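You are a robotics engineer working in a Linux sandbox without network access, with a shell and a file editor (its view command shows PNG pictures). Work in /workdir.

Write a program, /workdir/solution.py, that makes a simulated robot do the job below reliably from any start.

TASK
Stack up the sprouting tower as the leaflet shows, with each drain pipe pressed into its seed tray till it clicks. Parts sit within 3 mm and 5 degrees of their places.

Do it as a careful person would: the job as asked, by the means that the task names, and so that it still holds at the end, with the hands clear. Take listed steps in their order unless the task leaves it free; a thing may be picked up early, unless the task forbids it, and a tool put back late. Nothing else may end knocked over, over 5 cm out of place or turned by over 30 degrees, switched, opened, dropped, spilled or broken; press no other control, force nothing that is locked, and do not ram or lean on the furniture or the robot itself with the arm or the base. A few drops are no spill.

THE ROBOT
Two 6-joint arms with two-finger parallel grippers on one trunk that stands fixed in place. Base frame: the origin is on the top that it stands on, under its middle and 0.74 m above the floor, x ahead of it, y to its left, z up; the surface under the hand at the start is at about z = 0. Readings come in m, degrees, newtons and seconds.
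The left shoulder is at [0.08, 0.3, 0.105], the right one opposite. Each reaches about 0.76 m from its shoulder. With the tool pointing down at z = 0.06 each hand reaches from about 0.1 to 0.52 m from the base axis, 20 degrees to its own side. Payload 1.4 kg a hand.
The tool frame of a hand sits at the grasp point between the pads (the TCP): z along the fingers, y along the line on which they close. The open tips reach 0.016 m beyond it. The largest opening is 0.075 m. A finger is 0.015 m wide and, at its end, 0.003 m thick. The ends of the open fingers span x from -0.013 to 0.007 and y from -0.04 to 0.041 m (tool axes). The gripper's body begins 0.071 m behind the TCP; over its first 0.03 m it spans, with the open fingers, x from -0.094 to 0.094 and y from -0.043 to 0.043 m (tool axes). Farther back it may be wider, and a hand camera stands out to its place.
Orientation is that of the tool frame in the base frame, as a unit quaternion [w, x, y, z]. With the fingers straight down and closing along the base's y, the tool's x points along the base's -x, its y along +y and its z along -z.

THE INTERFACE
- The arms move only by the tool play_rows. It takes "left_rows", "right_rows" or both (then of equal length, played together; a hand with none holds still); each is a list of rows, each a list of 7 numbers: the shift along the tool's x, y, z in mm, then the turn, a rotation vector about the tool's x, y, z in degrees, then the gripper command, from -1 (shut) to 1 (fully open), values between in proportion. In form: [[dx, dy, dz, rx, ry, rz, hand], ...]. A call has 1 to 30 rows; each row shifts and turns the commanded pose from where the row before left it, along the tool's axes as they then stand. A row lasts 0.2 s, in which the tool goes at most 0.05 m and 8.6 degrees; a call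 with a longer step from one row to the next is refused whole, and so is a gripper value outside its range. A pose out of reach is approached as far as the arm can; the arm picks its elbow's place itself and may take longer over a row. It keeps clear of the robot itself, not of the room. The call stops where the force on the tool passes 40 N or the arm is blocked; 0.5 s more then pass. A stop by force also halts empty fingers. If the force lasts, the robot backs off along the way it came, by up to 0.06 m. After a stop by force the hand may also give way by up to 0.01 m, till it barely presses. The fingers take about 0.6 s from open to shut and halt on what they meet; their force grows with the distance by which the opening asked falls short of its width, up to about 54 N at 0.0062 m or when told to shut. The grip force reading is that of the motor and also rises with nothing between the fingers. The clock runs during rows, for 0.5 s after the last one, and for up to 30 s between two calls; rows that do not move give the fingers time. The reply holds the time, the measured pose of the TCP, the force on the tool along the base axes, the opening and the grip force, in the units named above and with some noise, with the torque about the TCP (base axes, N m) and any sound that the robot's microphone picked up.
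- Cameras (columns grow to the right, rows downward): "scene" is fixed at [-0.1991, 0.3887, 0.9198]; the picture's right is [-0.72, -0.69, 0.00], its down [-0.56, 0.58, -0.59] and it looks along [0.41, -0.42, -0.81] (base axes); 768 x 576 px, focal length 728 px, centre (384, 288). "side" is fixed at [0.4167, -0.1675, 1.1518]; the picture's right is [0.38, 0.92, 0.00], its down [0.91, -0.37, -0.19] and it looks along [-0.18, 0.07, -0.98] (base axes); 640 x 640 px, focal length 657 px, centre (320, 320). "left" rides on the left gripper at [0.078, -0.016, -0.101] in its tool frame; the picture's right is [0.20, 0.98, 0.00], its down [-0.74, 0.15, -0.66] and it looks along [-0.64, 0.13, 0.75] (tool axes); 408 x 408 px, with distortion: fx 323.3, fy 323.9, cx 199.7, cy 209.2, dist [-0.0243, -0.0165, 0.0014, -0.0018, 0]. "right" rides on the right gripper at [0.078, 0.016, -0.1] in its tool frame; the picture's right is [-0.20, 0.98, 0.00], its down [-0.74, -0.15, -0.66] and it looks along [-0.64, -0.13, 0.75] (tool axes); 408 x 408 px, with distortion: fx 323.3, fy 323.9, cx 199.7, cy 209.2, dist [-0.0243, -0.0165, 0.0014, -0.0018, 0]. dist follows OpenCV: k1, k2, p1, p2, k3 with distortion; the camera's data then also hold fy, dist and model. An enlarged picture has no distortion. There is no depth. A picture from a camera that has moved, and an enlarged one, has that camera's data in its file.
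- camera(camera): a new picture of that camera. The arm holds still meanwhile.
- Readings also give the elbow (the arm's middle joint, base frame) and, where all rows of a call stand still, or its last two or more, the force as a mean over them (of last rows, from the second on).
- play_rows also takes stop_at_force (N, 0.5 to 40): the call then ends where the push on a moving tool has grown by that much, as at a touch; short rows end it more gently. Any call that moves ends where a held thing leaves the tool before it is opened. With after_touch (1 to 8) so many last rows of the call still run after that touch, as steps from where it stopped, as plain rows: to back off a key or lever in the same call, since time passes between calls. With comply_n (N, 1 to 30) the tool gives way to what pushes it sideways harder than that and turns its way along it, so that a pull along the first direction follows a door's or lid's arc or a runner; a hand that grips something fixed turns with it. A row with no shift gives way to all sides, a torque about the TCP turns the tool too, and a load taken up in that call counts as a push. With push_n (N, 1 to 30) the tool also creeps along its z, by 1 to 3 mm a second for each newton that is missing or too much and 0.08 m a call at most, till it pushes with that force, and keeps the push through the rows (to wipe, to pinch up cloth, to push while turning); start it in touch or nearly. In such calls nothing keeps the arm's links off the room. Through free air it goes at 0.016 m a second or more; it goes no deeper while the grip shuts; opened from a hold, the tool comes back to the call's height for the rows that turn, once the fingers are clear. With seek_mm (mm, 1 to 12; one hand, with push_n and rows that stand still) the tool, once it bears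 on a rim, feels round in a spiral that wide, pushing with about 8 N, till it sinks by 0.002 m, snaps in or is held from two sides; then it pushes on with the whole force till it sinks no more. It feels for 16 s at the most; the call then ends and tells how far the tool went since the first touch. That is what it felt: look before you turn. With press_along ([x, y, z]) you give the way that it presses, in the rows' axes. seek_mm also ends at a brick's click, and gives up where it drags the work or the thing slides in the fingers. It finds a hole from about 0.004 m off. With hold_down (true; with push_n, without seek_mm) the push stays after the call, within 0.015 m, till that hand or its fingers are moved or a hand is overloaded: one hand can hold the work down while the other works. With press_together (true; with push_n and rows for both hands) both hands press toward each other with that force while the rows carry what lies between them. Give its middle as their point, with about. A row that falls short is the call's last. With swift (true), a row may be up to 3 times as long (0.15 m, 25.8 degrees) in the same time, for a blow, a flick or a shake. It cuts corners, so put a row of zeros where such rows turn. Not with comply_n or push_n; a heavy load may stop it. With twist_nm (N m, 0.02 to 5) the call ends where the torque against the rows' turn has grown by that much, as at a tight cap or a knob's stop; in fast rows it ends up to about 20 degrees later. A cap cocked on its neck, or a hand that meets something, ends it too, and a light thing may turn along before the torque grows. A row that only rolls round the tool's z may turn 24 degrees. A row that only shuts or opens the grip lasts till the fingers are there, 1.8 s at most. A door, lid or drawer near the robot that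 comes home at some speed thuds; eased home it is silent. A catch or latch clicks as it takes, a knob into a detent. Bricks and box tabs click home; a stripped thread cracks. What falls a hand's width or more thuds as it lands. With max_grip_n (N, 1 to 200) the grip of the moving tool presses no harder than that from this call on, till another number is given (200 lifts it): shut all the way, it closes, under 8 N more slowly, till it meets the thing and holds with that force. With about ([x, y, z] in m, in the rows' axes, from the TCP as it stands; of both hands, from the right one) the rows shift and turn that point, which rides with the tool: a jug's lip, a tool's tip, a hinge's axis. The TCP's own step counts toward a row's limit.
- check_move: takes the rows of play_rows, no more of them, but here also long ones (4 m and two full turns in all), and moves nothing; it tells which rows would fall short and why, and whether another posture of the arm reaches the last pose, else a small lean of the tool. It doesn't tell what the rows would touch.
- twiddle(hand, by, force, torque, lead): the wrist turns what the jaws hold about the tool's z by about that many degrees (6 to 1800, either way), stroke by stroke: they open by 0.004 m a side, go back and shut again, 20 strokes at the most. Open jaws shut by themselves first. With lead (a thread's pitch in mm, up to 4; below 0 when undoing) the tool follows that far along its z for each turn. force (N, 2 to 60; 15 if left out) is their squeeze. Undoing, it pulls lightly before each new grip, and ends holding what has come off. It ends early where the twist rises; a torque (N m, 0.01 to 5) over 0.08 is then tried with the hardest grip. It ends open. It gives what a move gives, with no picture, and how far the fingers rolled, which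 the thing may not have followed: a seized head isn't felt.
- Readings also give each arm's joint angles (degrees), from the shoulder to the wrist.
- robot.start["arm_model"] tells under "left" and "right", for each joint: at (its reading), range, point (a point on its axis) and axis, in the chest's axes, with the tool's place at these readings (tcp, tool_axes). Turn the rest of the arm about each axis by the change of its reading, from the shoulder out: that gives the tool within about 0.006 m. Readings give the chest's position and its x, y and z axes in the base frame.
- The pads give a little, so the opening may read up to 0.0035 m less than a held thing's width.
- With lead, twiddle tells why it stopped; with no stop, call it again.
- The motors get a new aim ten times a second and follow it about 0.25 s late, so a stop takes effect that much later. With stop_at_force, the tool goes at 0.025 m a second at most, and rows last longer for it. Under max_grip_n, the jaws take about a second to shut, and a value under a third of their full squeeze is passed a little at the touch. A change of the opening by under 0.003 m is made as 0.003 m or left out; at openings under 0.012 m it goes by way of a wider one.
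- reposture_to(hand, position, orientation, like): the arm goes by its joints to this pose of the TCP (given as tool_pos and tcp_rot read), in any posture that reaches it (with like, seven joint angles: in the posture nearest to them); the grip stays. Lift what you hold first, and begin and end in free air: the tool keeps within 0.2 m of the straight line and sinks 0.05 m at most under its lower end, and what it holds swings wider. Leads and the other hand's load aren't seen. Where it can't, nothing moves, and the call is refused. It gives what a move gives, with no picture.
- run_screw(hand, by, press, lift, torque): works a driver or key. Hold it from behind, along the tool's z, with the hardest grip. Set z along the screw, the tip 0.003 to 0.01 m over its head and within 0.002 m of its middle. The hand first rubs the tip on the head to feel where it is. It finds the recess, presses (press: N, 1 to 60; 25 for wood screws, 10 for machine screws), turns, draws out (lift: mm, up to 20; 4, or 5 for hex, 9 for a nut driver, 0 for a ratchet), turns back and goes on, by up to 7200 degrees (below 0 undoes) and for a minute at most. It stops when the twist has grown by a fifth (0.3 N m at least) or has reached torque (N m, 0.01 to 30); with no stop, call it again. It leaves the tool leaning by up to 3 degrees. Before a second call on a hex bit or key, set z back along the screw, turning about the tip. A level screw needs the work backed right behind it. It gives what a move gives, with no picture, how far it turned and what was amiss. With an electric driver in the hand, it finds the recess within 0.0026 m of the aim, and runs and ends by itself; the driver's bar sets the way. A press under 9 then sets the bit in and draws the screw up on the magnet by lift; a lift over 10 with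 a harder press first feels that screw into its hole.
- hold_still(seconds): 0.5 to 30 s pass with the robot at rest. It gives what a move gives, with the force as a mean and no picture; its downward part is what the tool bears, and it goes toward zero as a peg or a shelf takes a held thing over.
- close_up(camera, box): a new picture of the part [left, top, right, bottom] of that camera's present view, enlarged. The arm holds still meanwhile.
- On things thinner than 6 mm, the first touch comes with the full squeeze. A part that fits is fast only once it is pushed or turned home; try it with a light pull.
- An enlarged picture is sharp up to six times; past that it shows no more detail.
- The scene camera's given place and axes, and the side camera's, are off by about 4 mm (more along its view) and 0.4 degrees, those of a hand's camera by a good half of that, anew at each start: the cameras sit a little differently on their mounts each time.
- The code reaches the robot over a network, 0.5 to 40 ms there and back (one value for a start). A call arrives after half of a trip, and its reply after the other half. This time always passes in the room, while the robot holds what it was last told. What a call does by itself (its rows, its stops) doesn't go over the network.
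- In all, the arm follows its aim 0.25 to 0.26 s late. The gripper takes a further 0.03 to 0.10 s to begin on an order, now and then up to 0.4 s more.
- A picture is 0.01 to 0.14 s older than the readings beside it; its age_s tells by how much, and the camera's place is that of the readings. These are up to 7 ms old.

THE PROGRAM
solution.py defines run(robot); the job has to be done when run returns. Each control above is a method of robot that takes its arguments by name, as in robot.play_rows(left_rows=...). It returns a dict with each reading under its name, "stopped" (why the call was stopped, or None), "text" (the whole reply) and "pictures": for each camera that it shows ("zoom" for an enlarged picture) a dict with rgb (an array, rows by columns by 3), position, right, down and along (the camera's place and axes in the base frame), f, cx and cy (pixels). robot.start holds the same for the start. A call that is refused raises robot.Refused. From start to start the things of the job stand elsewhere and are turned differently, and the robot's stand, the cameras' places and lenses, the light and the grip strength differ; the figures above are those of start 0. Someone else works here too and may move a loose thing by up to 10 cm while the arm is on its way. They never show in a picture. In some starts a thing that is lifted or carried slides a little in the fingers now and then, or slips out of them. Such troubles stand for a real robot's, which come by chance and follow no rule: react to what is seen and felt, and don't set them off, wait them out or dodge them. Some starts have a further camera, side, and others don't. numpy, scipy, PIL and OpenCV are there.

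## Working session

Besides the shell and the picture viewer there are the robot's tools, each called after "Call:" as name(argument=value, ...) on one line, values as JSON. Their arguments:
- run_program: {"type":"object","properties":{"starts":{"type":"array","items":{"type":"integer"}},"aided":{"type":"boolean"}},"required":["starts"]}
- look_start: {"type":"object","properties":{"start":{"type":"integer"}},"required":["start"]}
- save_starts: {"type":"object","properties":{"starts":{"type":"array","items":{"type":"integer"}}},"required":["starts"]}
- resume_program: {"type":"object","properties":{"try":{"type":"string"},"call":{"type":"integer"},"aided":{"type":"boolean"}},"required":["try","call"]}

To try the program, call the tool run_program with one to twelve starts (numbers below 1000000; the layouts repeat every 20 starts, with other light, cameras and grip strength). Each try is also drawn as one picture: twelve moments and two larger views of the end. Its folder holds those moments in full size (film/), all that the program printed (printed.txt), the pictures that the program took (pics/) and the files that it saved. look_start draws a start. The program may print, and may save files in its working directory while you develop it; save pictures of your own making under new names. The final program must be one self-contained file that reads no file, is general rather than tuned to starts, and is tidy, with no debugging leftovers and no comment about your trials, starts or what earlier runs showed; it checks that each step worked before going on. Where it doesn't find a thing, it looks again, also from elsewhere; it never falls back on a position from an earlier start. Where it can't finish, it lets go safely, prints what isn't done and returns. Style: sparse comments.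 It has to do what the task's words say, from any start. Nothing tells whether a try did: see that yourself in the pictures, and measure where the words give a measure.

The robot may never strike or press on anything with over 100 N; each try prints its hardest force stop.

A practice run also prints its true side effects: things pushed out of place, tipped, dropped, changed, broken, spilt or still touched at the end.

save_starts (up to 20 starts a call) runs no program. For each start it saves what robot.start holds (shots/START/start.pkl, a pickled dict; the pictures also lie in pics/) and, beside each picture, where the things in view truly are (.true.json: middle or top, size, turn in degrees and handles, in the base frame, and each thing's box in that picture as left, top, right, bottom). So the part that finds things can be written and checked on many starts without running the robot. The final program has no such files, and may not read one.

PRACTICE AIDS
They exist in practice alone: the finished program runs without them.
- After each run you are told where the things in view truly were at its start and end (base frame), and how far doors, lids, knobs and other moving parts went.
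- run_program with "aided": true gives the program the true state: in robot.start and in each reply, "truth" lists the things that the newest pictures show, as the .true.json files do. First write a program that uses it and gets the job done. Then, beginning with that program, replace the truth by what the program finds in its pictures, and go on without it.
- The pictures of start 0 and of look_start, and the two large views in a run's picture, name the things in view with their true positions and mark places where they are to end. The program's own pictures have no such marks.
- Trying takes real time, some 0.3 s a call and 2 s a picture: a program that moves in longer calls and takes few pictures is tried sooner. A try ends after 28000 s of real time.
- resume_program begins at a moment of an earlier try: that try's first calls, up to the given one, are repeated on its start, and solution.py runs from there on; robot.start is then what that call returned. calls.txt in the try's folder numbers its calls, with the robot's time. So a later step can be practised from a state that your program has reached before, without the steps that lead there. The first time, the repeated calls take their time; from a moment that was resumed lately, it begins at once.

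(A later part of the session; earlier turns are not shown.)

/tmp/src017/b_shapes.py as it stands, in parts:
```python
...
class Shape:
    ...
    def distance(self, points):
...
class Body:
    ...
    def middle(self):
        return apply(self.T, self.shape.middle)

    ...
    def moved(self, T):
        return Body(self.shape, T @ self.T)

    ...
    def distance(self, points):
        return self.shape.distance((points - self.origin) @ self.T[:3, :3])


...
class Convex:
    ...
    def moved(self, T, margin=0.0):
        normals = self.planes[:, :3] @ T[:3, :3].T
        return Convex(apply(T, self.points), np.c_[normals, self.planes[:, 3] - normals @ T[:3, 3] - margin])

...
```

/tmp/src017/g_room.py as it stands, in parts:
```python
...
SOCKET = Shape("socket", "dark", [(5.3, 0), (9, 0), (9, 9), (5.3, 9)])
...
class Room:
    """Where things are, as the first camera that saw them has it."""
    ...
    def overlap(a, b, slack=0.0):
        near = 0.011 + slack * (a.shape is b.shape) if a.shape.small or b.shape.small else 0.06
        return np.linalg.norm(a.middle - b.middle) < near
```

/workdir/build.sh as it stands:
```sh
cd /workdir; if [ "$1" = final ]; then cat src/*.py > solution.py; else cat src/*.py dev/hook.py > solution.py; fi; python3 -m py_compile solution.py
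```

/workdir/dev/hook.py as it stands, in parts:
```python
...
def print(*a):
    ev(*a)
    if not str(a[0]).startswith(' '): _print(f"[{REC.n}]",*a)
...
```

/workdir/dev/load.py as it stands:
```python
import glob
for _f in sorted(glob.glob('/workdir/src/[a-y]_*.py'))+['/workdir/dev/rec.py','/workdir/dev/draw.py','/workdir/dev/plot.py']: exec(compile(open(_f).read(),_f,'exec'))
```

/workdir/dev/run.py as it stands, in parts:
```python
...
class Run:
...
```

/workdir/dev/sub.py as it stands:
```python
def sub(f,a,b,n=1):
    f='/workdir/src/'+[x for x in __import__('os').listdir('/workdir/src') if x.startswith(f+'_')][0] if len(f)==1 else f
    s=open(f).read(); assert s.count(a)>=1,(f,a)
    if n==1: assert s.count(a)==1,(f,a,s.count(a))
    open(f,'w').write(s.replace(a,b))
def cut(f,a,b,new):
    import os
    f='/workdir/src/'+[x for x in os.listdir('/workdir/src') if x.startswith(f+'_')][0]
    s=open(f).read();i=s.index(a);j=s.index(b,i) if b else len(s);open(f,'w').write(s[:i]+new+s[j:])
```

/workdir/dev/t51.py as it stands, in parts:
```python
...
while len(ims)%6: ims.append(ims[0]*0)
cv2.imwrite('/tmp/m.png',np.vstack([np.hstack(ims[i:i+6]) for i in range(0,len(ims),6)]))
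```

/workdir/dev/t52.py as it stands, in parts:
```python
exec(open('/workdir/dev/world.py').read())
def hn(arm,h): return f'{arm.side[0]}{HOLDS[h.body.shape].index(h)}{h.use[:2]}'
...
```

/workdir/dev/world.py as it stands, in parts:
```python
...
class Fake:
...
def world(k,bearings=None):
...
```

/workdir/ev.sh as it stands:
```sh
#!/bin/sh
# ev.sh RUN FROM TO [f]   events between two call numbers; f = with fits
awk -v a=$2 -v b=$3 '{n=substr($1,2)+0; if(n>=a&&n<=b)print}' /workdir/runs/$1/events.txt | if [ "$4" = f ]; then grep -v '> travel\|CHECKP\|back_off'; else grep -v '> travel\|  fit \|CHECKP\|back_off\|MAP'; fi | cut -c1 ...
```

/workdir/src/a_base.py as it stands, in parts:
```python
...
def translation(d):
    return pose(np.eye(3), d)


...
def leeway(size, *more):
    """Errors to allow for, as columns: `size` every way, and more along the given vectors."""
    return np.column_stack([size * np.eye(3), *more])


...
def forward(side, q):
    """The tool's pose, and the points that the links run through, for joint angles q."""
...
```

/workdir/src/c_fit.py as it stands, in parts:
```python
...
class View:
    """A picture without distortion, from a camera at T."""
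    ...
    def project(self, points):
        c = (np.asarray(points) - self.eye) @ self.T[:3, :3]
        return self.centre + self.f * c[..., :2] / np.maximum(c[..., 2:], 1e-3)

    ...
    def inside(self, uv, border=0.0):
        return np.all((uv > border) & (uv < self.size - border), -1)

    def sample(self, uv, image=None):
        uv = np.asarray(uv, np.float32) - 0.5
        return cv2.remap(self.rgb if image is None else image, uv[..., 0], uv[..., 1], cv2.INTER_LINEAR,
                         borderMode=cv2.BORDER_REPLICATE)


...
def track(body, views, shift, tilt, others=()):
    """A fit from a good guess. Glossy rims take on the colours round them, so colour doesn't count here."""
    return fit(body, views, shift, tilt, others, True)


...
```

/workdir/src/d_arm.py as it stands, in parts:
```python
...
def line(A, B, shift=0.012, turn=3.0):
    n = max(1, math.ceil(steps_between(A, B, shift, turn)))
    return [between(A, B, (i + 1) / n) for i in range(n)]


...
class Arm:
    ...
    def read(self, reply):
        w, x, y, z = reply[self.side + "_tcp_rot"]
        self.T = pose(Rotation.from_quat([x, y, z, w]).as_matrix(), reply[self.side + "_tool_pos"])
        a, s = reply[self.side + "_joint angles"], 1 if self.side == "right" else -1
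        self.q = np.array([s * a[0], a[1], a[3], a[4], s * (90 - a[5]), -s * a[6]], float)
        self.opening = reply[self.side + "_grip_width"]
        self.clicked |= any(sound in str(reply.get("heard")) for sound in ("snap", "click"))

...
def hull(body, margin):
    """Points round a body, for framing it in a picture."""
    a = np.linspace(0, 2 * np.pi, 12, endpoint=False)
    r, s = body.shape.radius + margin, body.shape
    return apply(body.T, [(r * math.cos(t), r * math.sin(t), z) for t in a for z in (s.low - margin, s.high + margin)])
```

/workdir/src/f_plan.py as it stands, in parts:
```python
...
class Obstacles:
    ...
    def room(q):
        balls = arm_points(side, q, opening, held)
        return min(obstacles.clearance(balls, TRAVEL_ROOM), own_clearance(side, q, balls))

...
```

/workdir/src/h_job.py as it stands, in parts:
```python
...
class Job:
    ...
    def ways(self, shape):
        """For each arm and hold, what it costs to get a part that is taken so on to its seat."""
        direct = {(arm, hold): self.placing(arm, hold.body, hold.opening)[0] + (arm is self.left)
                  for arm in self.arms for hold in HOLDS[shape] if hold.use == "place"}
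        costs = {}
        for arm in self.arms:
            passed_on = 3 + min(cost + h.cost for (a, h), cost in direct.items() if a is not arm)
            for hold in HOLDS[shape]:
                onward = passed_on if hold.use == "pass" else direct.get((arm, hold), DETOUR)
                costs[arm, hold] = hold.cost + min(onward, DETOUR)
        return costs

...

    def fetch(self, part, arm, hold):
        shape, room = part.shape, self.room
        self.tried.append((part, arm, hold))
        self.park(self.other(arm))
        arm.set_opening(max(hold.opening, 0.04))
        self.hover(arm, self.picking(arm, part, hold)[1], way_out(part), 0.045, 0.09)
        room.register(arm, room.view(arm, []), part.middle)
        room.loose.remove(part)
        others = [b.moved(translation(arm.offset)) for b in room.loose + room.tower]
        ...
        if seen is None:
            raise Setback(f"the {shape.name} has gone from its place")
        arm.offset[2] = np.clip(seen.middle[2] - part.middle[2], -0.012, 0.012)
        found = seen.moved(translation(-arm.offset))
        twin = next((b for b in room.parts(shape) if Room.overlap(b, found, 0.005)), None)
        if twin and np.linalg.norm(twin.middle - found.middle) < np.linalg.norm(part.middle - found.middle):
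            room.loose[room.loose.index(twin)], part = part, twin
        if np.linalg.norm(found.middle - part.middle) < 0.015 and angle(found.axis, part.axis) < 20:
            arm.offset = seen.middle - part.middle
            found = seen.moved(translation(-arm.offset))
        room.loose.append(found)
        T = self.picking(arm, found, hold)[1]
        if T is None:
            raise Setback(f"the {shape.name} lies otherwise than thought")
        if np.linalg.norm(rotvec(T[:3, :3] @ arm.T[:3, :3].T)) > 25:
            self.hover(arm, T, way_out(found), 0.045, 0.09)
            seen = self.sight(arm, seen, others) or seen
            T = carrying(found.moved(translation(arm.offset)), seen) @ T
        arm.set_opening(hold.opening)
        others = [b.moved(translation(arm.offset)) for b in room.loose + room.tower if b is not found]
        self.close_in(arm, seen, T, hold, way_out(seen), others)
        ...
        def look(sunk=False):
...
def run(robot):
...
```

```bash
cd /workdir && cat > /tmp/e5.py <<'EOF'
import sys; sys.path.insert(0,'/workdir/dev')
from sub import *
sub('h','''    def fetch(self, part, arm, hold):''','''    def anchor(self, arm, part, seen):
        """Where a small part lies close to something, set the arm's offset by that thing, for the room between them counts."""
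        things = [b for b in self.room.fixtures + self.room.loose + self.room.tower[:1] if isinstance(b, Body)]
        things = [b.moved(translation(arm.offset)) for b in things if not Room.overlap(b, part) or not b.shape.small]
        near = min(things, key=lambda b: b.distance(seen.middle[None])[0])
        if part.shape.small and near.distance(seen.middle[None])[0] < 0.028:
            others = [b for b in things if b is not near] + [seen] + [b.moved(translation(arm.offset)) for b in self.room.tower[1:]]
            view = arm.look(hull(near, 0.008))
            now = track(track(near, [view], leeway(0.0008, np.eye(3)[:, :2] * 0.003), 1.5, others), [view], 0.001, 1, others)
            if now.score > 0.5 and now.support > 10:
                arm.offset = arm.offset + (now.middle - near.middle) * [1, 1, 0]

    def fetch(self, part, arm, hold):''')
sub('h','''            arm.offset = seen.middle - part.middle
            found = seen.moved(translation(-arm.offset))
        room.loose.append(found)
''','''            arm.offset = seen.middle - part.middle
        self.anchor(arm, seen)
        found = seen.moved(translation(-arm.offset))
        room.loose.append(found)
''')
sub('h','def anchor(self, arm, part, seen):','def anchor(self, arm, seen):')
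sub('h','''        things = [b for b in self.room.fixtures + self.room.loose + self.room.tower[:1] if isinstance(b, Body)]
        things = [b.moved(translation(arm.offset)) for b in things if not Room.overlap(b, part) or not b.shape.small]
''','''        things = [b for b in self.room.fixtures + self.room.loose + self.room.tower[:1] if isinstance(b, Body)]
        things = [b.moved(translation(arm.offset)) for b in things]
        things = [b for b in things if not (b.shape is SOCKET and Room.overlap(b, seen))]
''')
sub('h','if part.shape.small and near.distance','if seen.shape.small and near.distance')
EOF
python3 /tmp/e5.py; sh build.sh; (timeout 560 python3 dev/t52.py 'range(0,20)' w > /tmp/a.txt 2>&1 &); timeout 560 python3 dev/t52.py '[2,3,5,7,11,14,15,17,18,19]' m > /tmp/b.txt 2>&1; sleep 45; cat /tmp/b.txt;  grep '!' /tmp/a.txt; wc -l /tmp/a.txt
```

```text
2 m T:pr38shv(0.37,-0.09)pr233shv(0.14,-0.13)l7 P:l17>r3 M:r2 B:r2 T:r10 P:r3 M:r2 B:r2 T:r9 P:r17>l7 M:r3 B:r2 L:r3 11s
3 m T:pr63shv(0.18,0.04)r8 P:r3 M:r2 B:r1 T:r7 P:l17>r3 M:r2 B:r2 T:l7v(0.15,-0.05)r7 P:l17>r3 M:r3 B:r2 L:r3 6s
5 m T:pr143shv(0.18,0.04)l8 P:l17>r3 M:r2 B:r2 T:r13 P:l21>r3 M:r3 B:r2 T:r9 P:l20>r4 M:r3 B:r3 L:r3 5s
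7 m T:pr233shv(0.16,-0.13)l7 P:r3 M:r2 B:r2 T:r8 P:r3 M:r2 B:r2 T:r9 P:l17>r3 M:r3 B:l11>r3 L:r3 5s
11 m T:pr233shv(0.14,-0.13)r9 P:l17>r3 M:r2 B:r1 T:r9 P:l17>r3 M:r2 B:r2 T:r7 P:l233shv(0.21,0.00)l17>r3 M:r3 B:r2 L:r3 8s
14 m T:l7 P:r3 M:r2 B:r2 T:18v(0.26,-0.04)r10 P:l17>r3 M:r3 B:r2 T:r11 P:l20>r3 M:r4 B:r3 L:r4 7s
15 m T:l7 P:l17>r3 M:r2 B:r3 T:r11 P:l22>r3 M:r3 B:l11>r1 T:r9 P:l21>r3 M:r4 B:l40shv(0.20,0.04)l11>r2 L:r3 6s
17 m T:r11 P:r3 M:r2 B:r1 T:r7 P:l20>r3 M:r2 B:r2 T:r7 P:r233shv(0.38,-0.01)l17>r3 M:r4 B:l11>r2 L:r3 7s
18 m T:pr39shv(0.18,0.04)l7 P:r3 M:r2 B:r2 T:l6 P:r3 M:r2 B:r2 T:r11 P:l17>r3 M:r3 B:r3 L:r3 9s
19 m T:73shv(0.20,-0.04)r7 P:l21>r3 M:r2 B:r2 T:r13 P:l16>r3 M:r2 B:r2 T:l7v(0.16,-0.08)r7 P:l21>r3 M:r4 B:r2 L:r3 6s
11 w T:r9 P:l18>r3 M:r2 B:r1 T:r9 P:l17>r3 M:r2 B:r2 T:r7 P:!!no way to get at a pipe M:r3 B:r2 L:r3 6s
19 /tmp/a.txt
```

```bash
cd /workdir && python3 - <<'EOF'
import sys; sys.path.insert(0,'/workdir/dev')
from sub import *
sub('h','[0] + (arm is self.left)\n','[0] + (1 + 2 * shape.small) * (arm is self.left)\n')
EOF
sh build.sh; df -h /workdir | tail -1; du -sh runs
```

```text
/dev/vda        252G  5.0G   77G   7% /
3.4G	runs
```

Call:
run_program(starts=[42,43,45,47,48,49,51,55], aided=true)

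```text
start 42: the program ran to its end; ended at 791 s after 694 calls; force stops 0; side effects: sprout pipe1 is still touched; picture: runs/018_start42/film.png
truly, at the start (base frame, m): sprouter basin middle [0.267, -0.064, 0.023], turned -176.0 degrees; seed tray middle [0.263, 0.244, 0.032], turned 30.0 degrees; seed mesh middle [0.376, -0.213, 0.017], turned -13.0 degrees; siphon bell middle [0.21, 0.137, 0.022], turned -90.0 degrees; seed tray middle [0.447, 0.256, 0.031], turned 71.0 degrees; seed mesh middle [0.376, -0.434, 0.017], turned -139.0 degrees; siphon bell middle [0.21, 0.093, 0.022], turned -90.0 degrees; seed tray middle [0.387, 0.093, 0.032], turned -90.0 degrees; seed mesh middle [0.181, -0.39, 0.017], turned 104.0 degrees; siphon bell middle [0.21, 0.049, 0.022], turned -90.0 degrees; sprouter lid middle [0.234, -0.246, 0.024], turned -91.0 degrees; drain pipe middle [0.27, 0.137, 0.022], turned -90.0 degrees; drain pipe middle [0.276, 0.072, 0.015], turned 136.0 degrees; drain pipe middle [0.256, 0.015, 0.007], turned -94.0 degrees; sprouting tower mesh board middle [0.306, -0.319, 0.004], turned -91.0 degrees; sprouting tower tray board middle [0.315, 0.165, 0.009], turned -90.0 degrees
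truly, at the end (base frame, m): sprouter basin middle [0.27, -0.06, 0.023], turned -176.0 degrees; seed tray middle [0.269, -0.06, 0.062], turned 11.0 degrees; seed mesh middle [0.27, -0.059, 0.059], turned 27.0 degrees; siphon bell middle [0.21, 0.137, 0.022], turned -90.0 degrees; seed tray middle [0.447, 0.256, 0.031], turned 71.0 degrees; seed mesh middle [0.376, -0.434, 0.017], turned -139.0 degrees; siphon bell middle [0.21, 0.093, 0.022], turned -90.0 degrees; seed tray middle [0.269, -0.06, 0.102], turned -68.0 degrees; seed mesh middle [0.181, -0.39, 0.017], turned 104.0 degrees; siphon bell middle [0.27, -0.059, 0.064], turned -100.0 degrees; sprouter lid middle [0.234, -0.246, 0.024], turned -91.0 degrees; drain pipe middle [0.269, -0.06, 0.059], turned -99.0 degrees; drain pipe middle [0.335, 0.104, 0.209], turned -25.0 degrees; drain pipe middle [0.172, -0.022, 0.008], turned 147.0 degrees; sprouting tower tray board middle [0.315, 0.165, 0.009], turned -90.0 degrees; sprouting tower leaflet middle [0.56, -0.08, 0.133], turned -90.0 degrees
rm on something outside); the commanded pose is now the measured one
[102] Setback: the right arm stopped: stopped in row 6 (right hand): the arm was blocked (forearm on something outside); the commanded pose is now the measured one
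[135] Setback: the right arm stopped: stopped in row 13 (right hand): the arm was blocked (forearm on something outside); the commanded pose is now the measured one
[175] Setback: the right arm stopped: stopped in row 17 (right hand): the arm was blocked (forearm on something outside); the commanded pose is now the measured one
[264] Setback: the right arm stopped: stopped in row 14 (right hand): the arm was blocked (forearm on something outside); the commanded pose is now the measured one
[272] Setback: the right arm stopped: stopped in row 7 (right hand): the arm was blocked; the commanded pose is now the measured one
[539] Setback: the right arm stopped: stopped in row 13 (right hand): the arm was blocked (forearm on something outside); the commanded pose is now the measured one
[603] Setback: the right arm stopped: stopped in row 11 (right hand): the arm was blocked (forearm on something outside); the commanded pose is now the measured one
[612] Setback: the right arm stopped: stopped in row 7 (right hand): the arm was blocked (forearm on something outside); the commanded pose is now the measured one
[670] Setback: the right arm stopped: stopped in row 9 (right hand): the arm was blocked (forearm on something outside); the commanded pose is now the measured one
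[674] Setback: the right arm stopped: stopped in row 7 (right hand): the arm was blocked (forearm on something outside); the commanded pose is now the measured one
[678] Setback: the right arm stopped: stopped in row 7 (right hand): the arm was blocked (forearm on something outside); the commanded pose is now the measured one
[682] Setback: the right arm stopped: stopped in row 7 (right hand): the arm was blocked; the commanded pose is now the measured one
[684] Setback: no place to put the pipe down
[686] Setback: no place to put the pipe down
[688] Setback: no place to put the pipe down
[690] Setback: no place to put the pipe down
[692] Setback: no place to put the pipe down
[694] Setback: no place to put the pipe down
[694] Not done: pipe, mesh, bell, tray, pipe, mesh, bell, lid
[694] Setback: no place to put the pipe down
[694] Setback: no place to put the pipe down
[694] Setback: no place to put the pipe down
[694] Setback: no place to put the pipe down
cpu 159

start 43: the program ran to its end; ended at 1127 s after 1099 calls; force stops 0; side effects: none; picture: runs/018_start43/film.png
truly, at the start (base frame, m): sprouter basin middle [0.282, -0.119, 0.023], turned -101.0 degrees; seed tray middle [0.314, 0.204, 0.032], turned -178.0 degrees; seed mesh middle [0.437, -0.303, 0.017], turned -90.0 degrees; siphon bell middle [0.26, 0.087, 0.022], turned -90.0 degrees; seed tray middle [0.477, 0.237, 0.03], turned -8.0 degrees; seed mesh middle [0.454, -0.462, 0.017], turned 86.0 degrees; siphon bell middle [0.26, 0.043, 0.022], turned -90.0 degrees; seed tray middle [0.437, 0.043, 0.032], turned -90.0 degrees; seed mesh middle [0.261, -0.457, 0.017], turned 107.0 degrees; siphon bell middle [0.26, -0.001, 0.022], turned -90.0 degrees; sprouter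 lid middle [0.222, -0.303, 0.023], turned -163.0 degrees; drain pipe middle [0.32, 0.087, 0.022], turned -90.0 degrees; drain pipe middle [0.411, 0.139, 0.015], turned 32.0 degrees; drain pipe middle [0.355, -0.064, 0.008], turned 90.0 degrees; sprouting tower mesh board middle [0.365, -0.375, 0.004], turned -90.0 degrees; sprouting tower tray board middle [0.365, 0.115, 0.009], turned -90.0 degrees
truly, at the end (base frame, m): sprouter basin middle [0.282, -0.119, 0.023], turned -101.0 degrees; seed tray middle [0.282, -0.119, 0.062], turned 172.0 degrees; seed mesh middle [0.28, -0.118, 0.099], turned -50.0 degrees; siphon bell middle [0.28, -0.117, 0.144], turned -111.0 degrees; seed tray middle [0.28, -0.117, 0.142], turned -112.0 degrees; seed mesh middle [0.28, -0.116, 0.139], turned 151.0 degrees; siphon bell middle [0.281, -0.118, 0.104], turned -110.0 degrees; seed tray middle [0.281, -0.117, 0.102], turned -109.0 degrees; seed mesh middle [0.281, -0.118, 0.059], turned -166.0 degrees; siphon bell middle [0.281, -0.118, 0.064], turned -110.0 degrees; sprouter lid middle [0.281, -0.117, 0.174], turned -82.0 degrees; drain pipe middle [0.282, -0.119, 0.059], turned -121.0 degrees; drain pipe middle [0.28, -0.117, 0.139], turned 171.0 degrees; drain pipe middle [0.281, -0.117, 0.099], turned 114.0 degrees; sprouting tower mesh board middle [0.365, -0.375, 0.004], turned -90.0 degrees
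cpu 78

start 45: the program ran to its end; ended at 795 s after 860 calls; force stops 0; side effects: none; picture: runs/018_start45/film.png
truly, at the start (base frame, m): sprouter basin middle [0.365, -0.12, 0.023], turned -42.0 degrees; seed tray middle [0.266, 0.244, 0.03], turned -78.0 degrees; seed mesh middle [0.407, -0.302, 0.017], turned -88.0 degrees; siphon bell middle [0.293, 0.105, 0.022], turned 75.0 degrees; seed tray middle [0.473, 0.193, 0.032], turned -96.0 degrees; seed mesh middle [0.461, -0.496, 0.017], turned 39.0 degrees; siphon bell middle [0.26, 0.043, 0.022], turned -90.0 degrees; seed tray middle [0.437, 0.043, 0.032], turned -90.0 degrees; seed mesh middle [0.266, -0.47, 0.017], turned 88.0 degrees; siphon bell middle [0.26, -0.001, 0.022], turned -90.0 degrees; sprouter lid middle [0.23, -0.315, 0.024], turned -12.0 degrees; drain pipe middle [0.337, 0.08, 0.015], turned -34.0 degrees; drain pipe middle [0.202, 0.153, 0.007], turned -117.0 degrees; drain pipe middle [0.348, 0.119, 0.015], turned -88.0 degrees; sprouting tower mesh board middle [0.338, -0.377, 0.004], turned -88.0 degrees; sprouting tower tray board middle [0.365, 0.115, 0.009], turned -90.0 degrees
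truly, at the end (base frame, m): sprouter basin middle [0.365, -0.12, 0.023], turned -42.0 degrees; seed tray middle [0.266, 0.244, 0.03], turned -78.0 degrees; seed mesh middle [0.366, -0.121, 0.059], turned -58.0 degrees; siphon bell middle [0.293, 0.105, 0.022], turned 75.0 degrees; seed tray middle [0.366, -0.121, 0.062], turned -145.0 degrees; seed mesh middle [0.461, -0.496, 0.017], turned 39.0 degrees; siphon bell middle [0.364, -0.12, 0.104], turned -120.0 degrees; seed tray middle [0.365, -0.12, 0.102], turned -120.0 degrees; seed mesh middle [0.364, -0.12, 0.099], turned 158.0 degrees; siphon bell middle [0.365, -0.12, 0.064], turned -120.0 degrees; sprouter lid middle [0.23, -0.315, 0.024], turned -12.0 degrees; drain pipe middle [0.366, -0.121, 0.059], turned 33.0 degrees; drain pipe middle [0.202, 0.153, 0.007], turned -117.0 degrees; drain pipe middle [0.365, -0.12, 0.099], turned 151.0 degrees; pepper relish jar middle [0.097, 0.535, 0.022], turned -99.0 degrees; berry jam jar middle [0.179, 0.535, 0.022], turned -81.0 degrees
[836] Setback: no way to get at a tray
[838] Setback: no way to get at a tray
[840] Setback: no way to get at a tray
[842] Setback: no way to get at a tray
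[844] Setback: no way to get at a tray
[846] Setback: no way to get at a tray
[848] Setback: no way to get at a tray
[850] Setback: no way to get at a tray
[852] Setback: no way to get at a tray
[854] Setback: no way to get at a tray
[856] Setback: no way to get at a tray
[858] Setback: no way to get at a tray
[858] Not done: tray, pipe, mesh, bell, lid
cpu 59

start 47: the program ran to its end; ended at 1008 s after 972 calls; force stops 0; side effects: none; picture: runs/018_start47/film.png
truly, at the start (base frame, m): sprouter basin middle [0.339, -0.11, 0.023], turned -88.0 degrees; seed tray middle [0.27, 0.186, 0.032], turned -107.0 degrees; seed mesh middle [0.423, -0.293, 0.017], turned -87.0 degrees; siphon bell middle [0.26, 0.087, 0.022], turned -90.0 degrees; seed tray middle [0.476, 0.223, 0.03], turned -64.0 degrees; seed mesh middle [0.428, -0.467, 0.017], turned -91.0 degrees; siphon bell middle [0.26, 0.043, 0.022], turned -90.0 degrees; seed tray middle [0.437, 0.043, 0.032], turned -90.0 degrees; seed mesh middle [0.238, -0.491, 0.017], turned -104.0 degrees; siphon bell middle [0.196, 0.065, 0.013], turned 82.0 degrees; sprouter lid middle [0.28, -0.3, 0.024], turned -87.0 degrees; drain pipe middle [0.32, 0.087, 0.022], turned -90.0 degrees; drain pipe middle [0.337, 0.032, 0.015], turned -62.0 degrees; drain pipe middle [0.32, -0.001, 0.022], turned -90.0 degrees; sprouting tower mesh board middle [0.355, -0.368, 0.004], turned -87.0 degrees; sprouting tower tray board middle [0.365, 0.115, 0.009], turned -90.0 degrees
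truly, at the end (base frame, m): sprouter basin middle [0.339, -0.11, 0.023], turned -88.0 degrees; seed tray middle [0.338, -0.112, 0.102], turned -148.0 degrees; seed mesh middle [0.338, -0.112, 0.099], turned -57.0 degrees; siphon bell middle [0.338, -0.111, 0.104], turned -120.0 degrees; seed tray middle [0.339, -0.111, 0.062], turned -102.0 degrees; seed mesh middle [0.336, -0.113, 0.139], turned -39.0 degrees; siphon bell middle [0.339, -0.111, 0.064], turned -119.0 degrees; seed tray middle [0.336, -0.112, 0.142], turned -101.0 degrees; seed mesh middle [0.34, -0.112, 0.059], turned -23.0 degrees; siphon bell middle [0.336, -0.112, 0.144], turned 91.0 degrees; sprouter lid middle [0.337, -0.111, 0.174], turned -57.0 degrees; drain pipe middle [0.336, -0.112, 0.139], turned -80.0 degrees; drain pipe middle [0.338, -0.112, 0.099], turned 10.0 degrees; drain pipe middle [0.339, -0.111, 0.059], turned -137.0 degrees; label feeder middle [0.326, 0.54, 0.038], turned -90.0 degrees; sprouting tower mesh board middle [0.355, -0.368, 0.004], turned -87.0 degrees
cpu 75

start 48: the program ran to its end; ended at 1173 s after 1160 calls; force stops 0; side effects: none; picture: runs/018_start48/film.png
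truly, at the start (base frame, m): sprouter basin middle [0.344, -0.181, 0.023], turned -120.0 degrees; seed tray middle [0.263, 0.17, 0.031], turned -56.0 degrees; seed mesh middle [0.405, -0.387, 0.017], turned 64.0 degrees; siphon bell middle [0.392, 0.108, 0.022], turned 85.0 degrees; seed tray middle [0.508, 0.136, 0.031], turned -93.0 degrees; seed mesh middle [0.446, -0.547, 0.017], turned 143.0 degrees; siphon bell middle [0.26, -0.007, 0.022], turned -90.0 degrees; seed tray middle [0.437, -0.007, 0.032], turned -90.0 degrees; seed mesh middle [0.221, -0.56, 0.016], turned 18.0 degrees; siphon bell middle [0.233, -0.051, 0.022], turned -120.0 degrees; sprouter lid middle [0.238, -0.386, 0.024], turned -40.0 degrees; drain pipe middle [0.296, -0.032, 0.015], turned -172.0 degrees; drain pipe middle [0.209, -0.036, 0.007], turned -21.0 degrees; drain pipe middle [0.338, -0.033, 0.015], turned 179.0 degrees; sprouting tower mesh board middle [0.356, -0.436, 0.004], turned -90.0 degrees; label feeder middle [0.326, 0.49, 0.038], turned -90.0 degrees
truly, at the end (base frame, m): sprouter basin middle [0.344, -0.181, 0.023], turned -120.0 degrees; seed tray middle [0.343, -0.182, 0.062], turned -127.0 degrees; seed mesh middle [0.342, -0.182, 0.099], turned 88.0 degrees; siphon bell middle [0.342, -0.183, 0.144], turned 58.0 degrees; seed tray middle [0.342, -0.182, 0.142], turned 177.0 degrees; seed mesh middle [0.342, -0.183, 0.139], turned -167.0 degrees; siphon bell middle [0.342, -0.182, 0.104], turned -117.0 degrees; seed tray middle [0.342, -0.182, 0.102], turned -113.0 degrees; seed mesh middle [0.343, -0.182, 0.059], turned 108.0 degrees; siphon bell middle [0.343, -0.182, 0.064], turned -149.0 degrees; sprouter lid middle [0.342, -0.181, 0.174], turned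 19.0 degrees; drain pipe middle [0.343, -0.182, 0.059], turned 123.0 degrees; drain pipe middle [0.342, -0.182, 0.139], turned -83.0 degrees; drain pipe middle [0.342, -0.182, 0.099], turned 36.0 degrees; label feeder middle [0.326, 0.49, 0.038], turned -90.0 degrees; sprouting tower mesh board middle [0.356, -0.436, 0.004], turned -90.0 degrees
[433] Setback: the tray lies otherwise than thought
cpu 81

start 49: the program ran to its end; ended at 859 s after 778 calls; force stops 0; side effects: sprout pipe2 is still touched; picture: runs/018_start49/film.png
truly, at the start (base frame, m): sprouter basin middle [0.328, -0.061, 0.023], turned -80.0 degrees; seed tray middle [0.224, 0.268, 0.029], turned -122.0 degrees; seed mesh middle [0.427, -0.239, 0.017], turned -89.0 degrees; siphon bell middle [0.26, 0.137, 0.022], turned -90.0 degrees; seed tray middle [0.444, 0.276, 0.032], turned -106.0 degrees; seed mesh middle [0.41, -0.433, 0.017], turned 7.0 degrees; siphon bell middle [0.233, 0.092, 0.022], turned -68.0 degrees; seed tray middle [0.437, 0.093, 0.032], turned -90.0 degrees; seed mesh middle [0.229, -0.43, 0.017], turned -122.0 degrees; siphon bell middle [0.267, 0.043, 0.022], turned 158.0 degrees; sprouter lid middle [0.283, -0.241, 0.024], turned -89.0 degrees; drain pipe middle [0.352, 0.11, 0.015], turned -111.0 degrees; drain pipe middle [0.32, 0.093, 0.022], turned -90.0 degrees; drain pipe middle [0.32, 0.049, 0.022], turned -90.0 degrees; sprouting tower mesh board middle [0.356, -0.312, 0.004], turned -89.0 degrees; sprouting tower tray board middle [0.365, 0.165, 0.009], turned -90.0 degrees
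truly, at the end (base frame, m): sprouter basin middle [0.328, -0.061, 0.023], turned -80.0 degrees; seed tray middle [0.326, -0.06, 0.102], turned -161.0 degrees; seed mesh middle [0.325, -0.061, 0.099], turned -60.0 degrees; siphon bell middle [0.26, 0.137, 0.022], turned -90.0 degrees; seed tray middle [0.327, -0.062, 0.062], turned -158.0 degrees; seed mesh middle [0.41, -0.433, 0.017], turned 7.0 degrees; siphon bell middle [0.326, -0.061, 0.104], turned -89.0 degrees; seed tray middle [0.327, -0.061, 0.142], turned -92.0 degrees; seed mesh middle [0.327, -0.062, 0.059], turned -42.0 degrees; siphon bell middle [0.327, -0.062, 0.064], turned 137.0 degrees; sprouter lid middle [0.283, -0.241, 0.024], turned -89.0 degrees; drain pipe middle [0.326, -0.06, 0.099], turned 113.0 degrees; drain pipe middle [0.327, -0.062, 0.059], turned -140.0 degrees; drain pipe middle [0.324, 0.05, 0.09], turned -86.0 degrees; sprouting tower tray board middle [0.365, 0.165, 0.009], turned -90.0 degrees; pepper relish jar middle [0.097, 0.585, 0.022], turned -99.0 degrees
[122] Setback: the pipe is not where it was
[386] Setback: the pipe has gone from its place
[395] Setback: the pipe has gone from its place
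[404] Setback: the pipe has gone from its place
[474] Setback: the fingers did not get round the pipe
[756] Setback: no place to put the pipe down
[758] Setback: no place to put the pipe down
[760] Setback: no place to put the pipe down
[762] Setback: no place to put the pipe down
[764] Setback: no place to put the pipe down
[766] Setback: no place to put the pipe down
[768] Setback: no place to put the pipe down
[770] Setback: no place to put the pipe down
[772] Setback: no place to put the pipe down
[774] Setback: no place to put the pipe down
[776] Setback: no place to put the pipe down
[778] Setback: no place to put the pipe down
[778] Not done: pipe, mesh, bell, lid
[778] Setback: no place to put the pipe down
[778] Setback: no place to put the pipe down
[778] Setback: no place to put the pipe down
[778] Setback: no place to put the pipe down
cpu 217

start 51: the program ran to its end; ended at 1008 s after 1018 calls; force stops 0; side effects: none; picture: runs/018_start51/film.png
truly, at the start (base frame, m): sprouter basin middle [0.318, -0.169, 0.023], turned 111.0 degrees; seed tray middle [0.247, 0.199, 0.032], turned 9.0 degrees; seed mesh middle [0.384, -0.346, 0.017], turned -92.0 degrees; siphon bell middle [0.23, 0.055, 0.022], turned -81.0 degrees; seed tray middle [0.387, 0.137, 0.032], turned -90.0 degrees; seed mesh middle [0.385, -0.539, 0.017], turned -51.0 degrees; siphon bell middle [0.269, 0.103, 0.022], turned -64.0 degrees; seed tray middle [0.387, -0.007, 0.032], turned -90.0 degrees; seed mesh middle [0.236, -0.485, 0.017], turned -92.0 degrees; siphon bell middle [0.22, -0.027, 0.022], turned -96.0 degrees; sprouter lid middle [0.24, -0.341, 0.024], turned -92.0 degrees; drain pipe middle [0.294, 0.059, 0.016], turned 129.0 degrees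; drain pipe middle [0.17, -0.029, 0.007], turned 152.0 degrees; drain pipe middle [0.288, -0.059, 0.016], turned -142.0 degrees; sprouting tower mesh board middle [0.31, -0.415, 0.004], turned -92.0 degrees; sprouting tower leaflet middle [0.573, -0.178, 0.133], turned -90.0 degrees
truly, at the end (base frame, m): sprouter basin middle [0.318, -0.169, 0.023], turned 111.0 degrees; seed tray middle [0.317, -0.17, 0.102], turned -30.0 degrees; seed mesh middle [0.317, -0.17, 0.059], turned -52.0 degrees; siphon bell middle [0.317, -0.17, 0.104], turned -109.0 degrees; seed tray middle [0.318, -0.17, 0.062], turned -119.0 degrees; seed mesh middle [0.317, -0.171, 0.139], turned 19.0 degrees; siphon bell middle [0.317, -0.17, 0.144], turned -94.0 degrees; seed tray middle [0.318, -0.17, 0.142], turned -110.0 degrees; seed mesh middle [0.317, -0.17, 0.099], turned -11.0 degrees; siphon bell middle [0.318, -0.17, 0.064], turned -127.0 degrees; sprouter lid middle [0.318, -0.17, 0.174], turned -22.0 degrees; drain pipe middle [0.318, -0.17, 0.059], turned 45.0 degrees; drain pipe middle [0.318, -0.17, 0.139], turned -167.0 degrees; drain pipe middle [0.317, -0.17, 0.099], turned 22.0 degrees; address label middle [0.25, 0.49, 0.075], turned -90.0 degrees; label feeder middle [0.276, 0.49, 0.038], turned -90.0 degrees
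[391] Setback: the pipe lies otherwise than thought
cpu 74

start 55: the program ran to its end; ended at 1411 s after 1326 calls; force stops 0; side effects: none; picture: runs/018_start55/film.png
truly, at the start (base frame, m): sprouter basin middle [0.359, -0.114, 0.023], turned -86.0 degrees; seed tray middle [0.245, 0.228, 0.03], turned -174.0 degrees; seed mesh middle [0.437, -0.303, 0.017], turned -90.0 degrees; siphon bell middle [0.286, 0.135, 0.022], turned -173.0 degrees; seed tray middle [0.444, 0.254, 0.032], turned -105.0 degrees; seed mesh middle [0.509, -0.457, 0.016], turned 77.0 degrees; siphon bell middle [0.212, 0.041, 0.013], turned -90.0 degrees; seed tray middle [0.437, 0.043, 0.032], turned -90.0 degrees; seed mesh middle [0.234, -0.473, 0.017], turned 90.0 degrees; siphon bell middle [0.214, -0.001, 0.013], turned -90.0 degrees; sprouter lid middle [0.259, -0.276, 0.024], turned 60.0 degrees; drain pipe middle [0.345, 0.075, 0.015], turned -26.0 degrees; drain pipe middle [0.448, 0.124, 0.015], turned -51.0 degrees; drain pipe middle [0.397, 0.157, 0.015], turned 74.0 degrees; sprouting tower mesh board middle [0.365, -0.375, 0.004], turned -90.0 degrees; sprouting tower tray board middle [0.365, 0.115, 0.009], turned -90.0 degrees
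truly, at the end (base frame, m): sprouter basin middle [0.359, -0.114, 0.023], turned -86.0 degrees; seed tray middle [0.359, -0.115, 0.102], turned 138.0 degrees; seed mesh middle [0.359, -0.115, 0.099], turned -60.0 degrees; siphon bell middle [0.359, -0.114, 0.064], turned 137.0 degrees; seed tray middle [0.36, -0.114, 0.062], turned -125.0 degrees; seed mesh middle [0.36, -0.118, 0.139], turned 133.0 degrees; siphon bell middle [0.36, -0.117, 0.144], turned 61.0 degrees; seed tray middle [0.36, -0.116, 0.142], turned -101.0 degrees; seed mesh middle [0.36, -0.114, 0.059], turned 170.0 degrees; siphon bell middle [0.359, -0.115, 0.104], turned -147.0 degrees; sprouter lid middle [0.359, -0.115, 0.174], turned 100.0 degrees; drain pipe middle [0.36, -0.116, 0.139], turned 119.0 degrees; drain pipe middle [0.359, -0.115, 0.099], turned 126.0 degrees; drain pipe middle [0.36, -0.114, 0.059], turned 172.0 degrees; sprouting tower mesh board middle [0.365, -0.375, 0.004], turned -90.0 degrees
[1014] Setback: the mesh is not where it was
cpu 117
```

```bash
cd /workdir; head -3 runs/018_start42/events.txt | cut -c1-400; W=130 ./ev.sh 018_start42 45 140 | grep -v 'look \|stack' | head -50; cat > /tmp/t.py <<'EOF'
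exec(open('/workdir/dev/run.py').read())
R=Run('018_start42')
for e in R.log:
    if e['r'].get('stopped'):
        r=e['r'];a=r['right_joint angles'];q=np.array([a[0],a[1],a[3],a[4],90-a[5],-a[6]])
        T,j=forward('right',q);print(e['n'],np.round(q),'tcp',np.round(T[:3,3],3),'wrist',np.round(j[3],3),'hand',np.round(j[4],3),r['right_ft_force'])
EOF
python3 /tmp/t.py
```

```text
[0 0s] > back_off
[1 0s] keys ['stopped', 'text', '1.00 times; it has an f, cx and cy of its own', 'truth', 'pictures']
[2 1s] > calibrate left
[47 91s] STOP stopped in row 12 (right hand): the arm was blocked (forearm on something outside); the commanded pose is now the me
[48 92s] Setback: the right arm stopped: stopped in row 12 (right hand): the arm was blocked (forearm on something outside); the c
[50 92s] > calibrate left
[64 126s] > calibrate right
[71 138s] STOP stopped in row 12 (right hand): the arm was blocked (forearm on something outside); the commanded pose is now the m
[72 138s] Setback: the right arm stopped: stopped in row 12 (right hand): the arm was blocked (forearm on something outside); the 
[72 138s] > survey (basin) <function Job.advanc
[96 138s] < survey None cpu 14.6
[96 138s] > survey (tray) <function Job.advanc
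[100 138s] > fetch pipe@[0.272 0.076 0.016]/99,-142 left
[101 159s] STOP stopped in row 6 (right hand): the arm was blocked (forearm on something outside); the commanded pose is now the m
[102 160s] Setback: the right arm stopped: stopped in row 6 (right hand): the arm was blocked (forearm on something outside); the 
[102 160s] > survey (tray) <function Job.advanc
[106 160s] > fetch pipe@[0.272 0.076 0.016]/99,-142 right
[110 174s] > sight right pipe@[0.274 0.072 0.016]/99,-142
[112 174s] < sight pipe@[0.278 0.062 0.011]/97,-139 cpu 0.7
[114 176s] > close_in right pipe@[0.278 0.062 0.011]/97,-139
[122 185s]     TRUE pipe@[0.278 0.077 0.016]/93
[124 188s] < fetch right cpu 1.5
[124 188s] > set_down right
[124 188s] > resting_place right
[124 188s] < resting_place ([ 0.37  -0.112  0.014] pipe@[ 0.375 -0.092  0.008]/98,-150) cpu 1.4
[126 196s]     TRUE pipe@[ 0.376 -0.102  0.021]/101
[127 198s]     TRUE pipe@[ 0.377 -0.101  0.008]/101
[128 199s]     TRUE pipe@[ 0.378 -0.101  0.007]/98
[129 202s] > survey (tray) <function Job.advanc
[132 202s] > fetch pipe@[0.251 0.019 0.008]/100,167 left
[134 214s] STOP stopped in row 13 (right hand): the arm was blocked (forearm on something outside); the commanded pose is now the 
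[135 214s] Setback: the right arm stopped: stopped in row 13 (right hand): the arm was blocked (forearm on something outside); the
[135 214s] > survey (tray) <function Job.advanc
23 [-76.   2.  87.  73.   0.   1.] tcp [ 0.131 -0.595  0.187] wrist [ 0.125 -0.568  0.43 ] hand [ 0.13  -0.589  0.359] [1.1, -0.8, 1.0]
47 [-78.   5.  82.  84.   1.  -0.] tcp [ 0.121 -0.574  0.2  ] wrist [ 0.119 -0.576  0.444] hand [ 0.121 -0.588  0.371] [11.7, 16.4, -4.1]
71 [-77.   5.  82.  83.   0.  -0.] tcp [ 0.124 -0.573  0.197] wrist [ 0.123 -0.576  0.441] hand [ 0.126 -0.589  0.368] [6.8, 5.9, 0.4]
101 [-78.   5.  81.  86.   0.   0.] tcp [ 0.118 -0.57   0.201] wrist [ 0.119 -0.578  0.445] hand [ 0.121 -0.589  0.372] [11.1, 14.0, -3.7]
134 [-64.   8.  83.  69.   4.   2.] tcp [ 0.219 -0.604  0.182] wrist [ 0.193 -0.571  0.423] hand [ 0.205 -0.594  0.353] [6.1, 6.7, 0.5]
174 [-65.   7.  83.  70.   2.  -2.] tcp [ 0.212 -0.602  0.186] wrist [ 0.188 -0.57   0.427] hand [ 0.199 -0.592  0.358] [2.3, -0.2, 1.8]
263 [-65.   7.  84.  69.   2.   0.] tcp [ 0.21  -0.604  0.182] wrist [ 0.188 -0.57   0.423] hand [ 0.199 -0.592  0.354] [3.2, -0.3, 2.6]
271 [-65.   7.  83.  72.   1.   0.] tcp [ 0.202 -0.6    0.185] wrist [ 0.185 -0.571  0.427] hand [ 0.195 -0.592  0.357] [2.9, -3.0, 4.0]
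538 [-62.   9.  81.  71.   3.   0.] tcp [ 0.229 -0.598  0.184] wrist [ 0.204 -0.572  0.425] hand [ 0.216 -0.593  0.355] [2.7, -0.8, 1.6]
602 [-62.   9.  80.  71.   3.   0.] tcp [ 0.226 -0.604  0.188] wrist [ 0.201 -0.571  0.429] hand [ 0.213 -0.593  0.36 ] [1.9, -1.3, 2.2]
611 [-63.   9.  80.  72.   2.  -0.] tcp [ 0.218 -0.602  0.191] wrist [ 0.197 -0.571  0.432] hand [ 0.208 -0.593  0.362] [1.3, -0.8, 1.5]
669 [-58.  12.  81.  64.   7. -23.] tcp [ 0.291 -0.601  0.179] wrist [ 0.229 -0.572  0.412] hand [ 0.245 -0.597  0.344] [0.6, -0.5, 2.6]
673 [-59.  11.  80.  68.   5. -15.] tcp [ 0.268 -0.6    0.179] wrist [ 0.223 -0.573  0.418] hand [ 0.236 -0.596  0.348] [2.8, -0.1, 1.1]
677 [-60.  11.  80.  69.   3. -10.] tcp [ 0.249 -0.6    0.18 ] wrist [ 0.215 -0.574  0.42 ] hand [ 0.227 -0.595  0.35 ] [7.4, 3.3, 1.4]
681 [-61.  10.  80.  71.   2.  -7.] tcp [ 0.238 -0.598  0.182] wrist [ 0.211 -0.574  0.423] hand [ 0.222 -0.594  0.353] [7.1, 4.6, 0.2]
```

View /workdir/runs/018_start42/film.png

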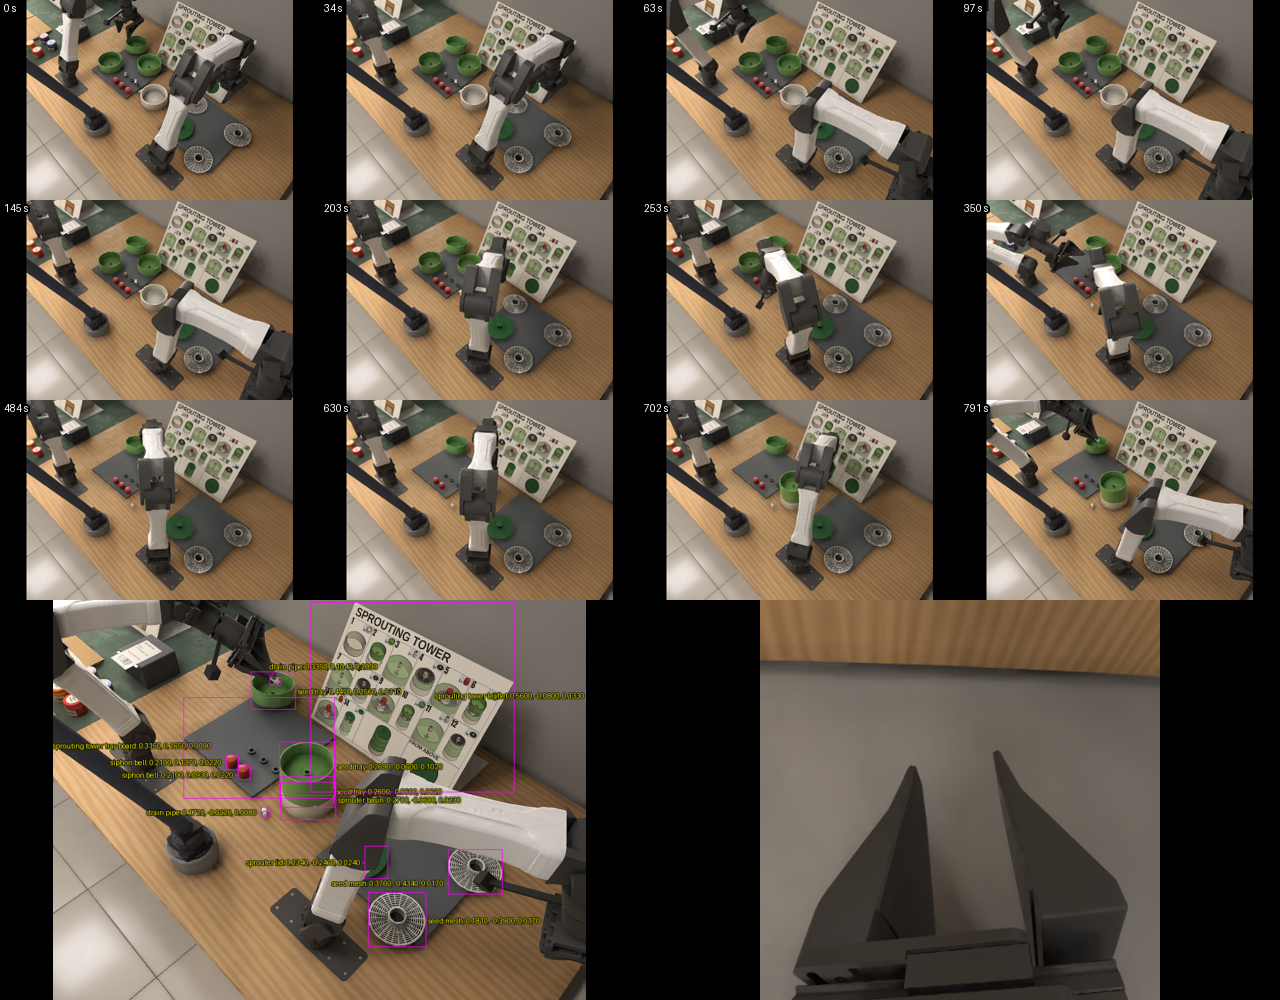

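```bash
cd /workdir && cat > dev/t54.py <<'EOF'
exec(open('/workdir/dev/world.py').read())
ims=[]
for k in range(20):
    job=Job(Fake(k));c=job.cameras[0];v=View(c.lens,c.T)
    y,x=np.meshgrid(np.arange(0.1,-1.2,-0.004),np.arange(0.8,-0.2,-0.004))
    P=np.dstack([x,y,0*x]);uv=v.project(P);im=(v.sample(uv)*v.inside(uv)[...,None])[:,:,::-1].astype(np.uint8).copy()
    for yy in (-0.5,-0.6,-0.7,-0.8): cv2.line(im,(int((0.1-yy)/0.004),0),(int((0.1-yy)/0.004),250),(255,255,0) if yy==-0.6 else (120,120,0),1)
    cv2.putText(im,str(k),(280,20),0,0.7,(0,255,255),2);ims.append(im)
cv2.imwrite('/tmp/m.png',np.vstack([np.hstack(ims[i:i+5]) for i in range(0,20,5)]))
EOF
python3 dev/t54.py; grep -l blocked runs/*/events.txt runs/*/printed.txt
```

```text
runs/018_start42/events.txt
runs/018_start42/printed.txt
```

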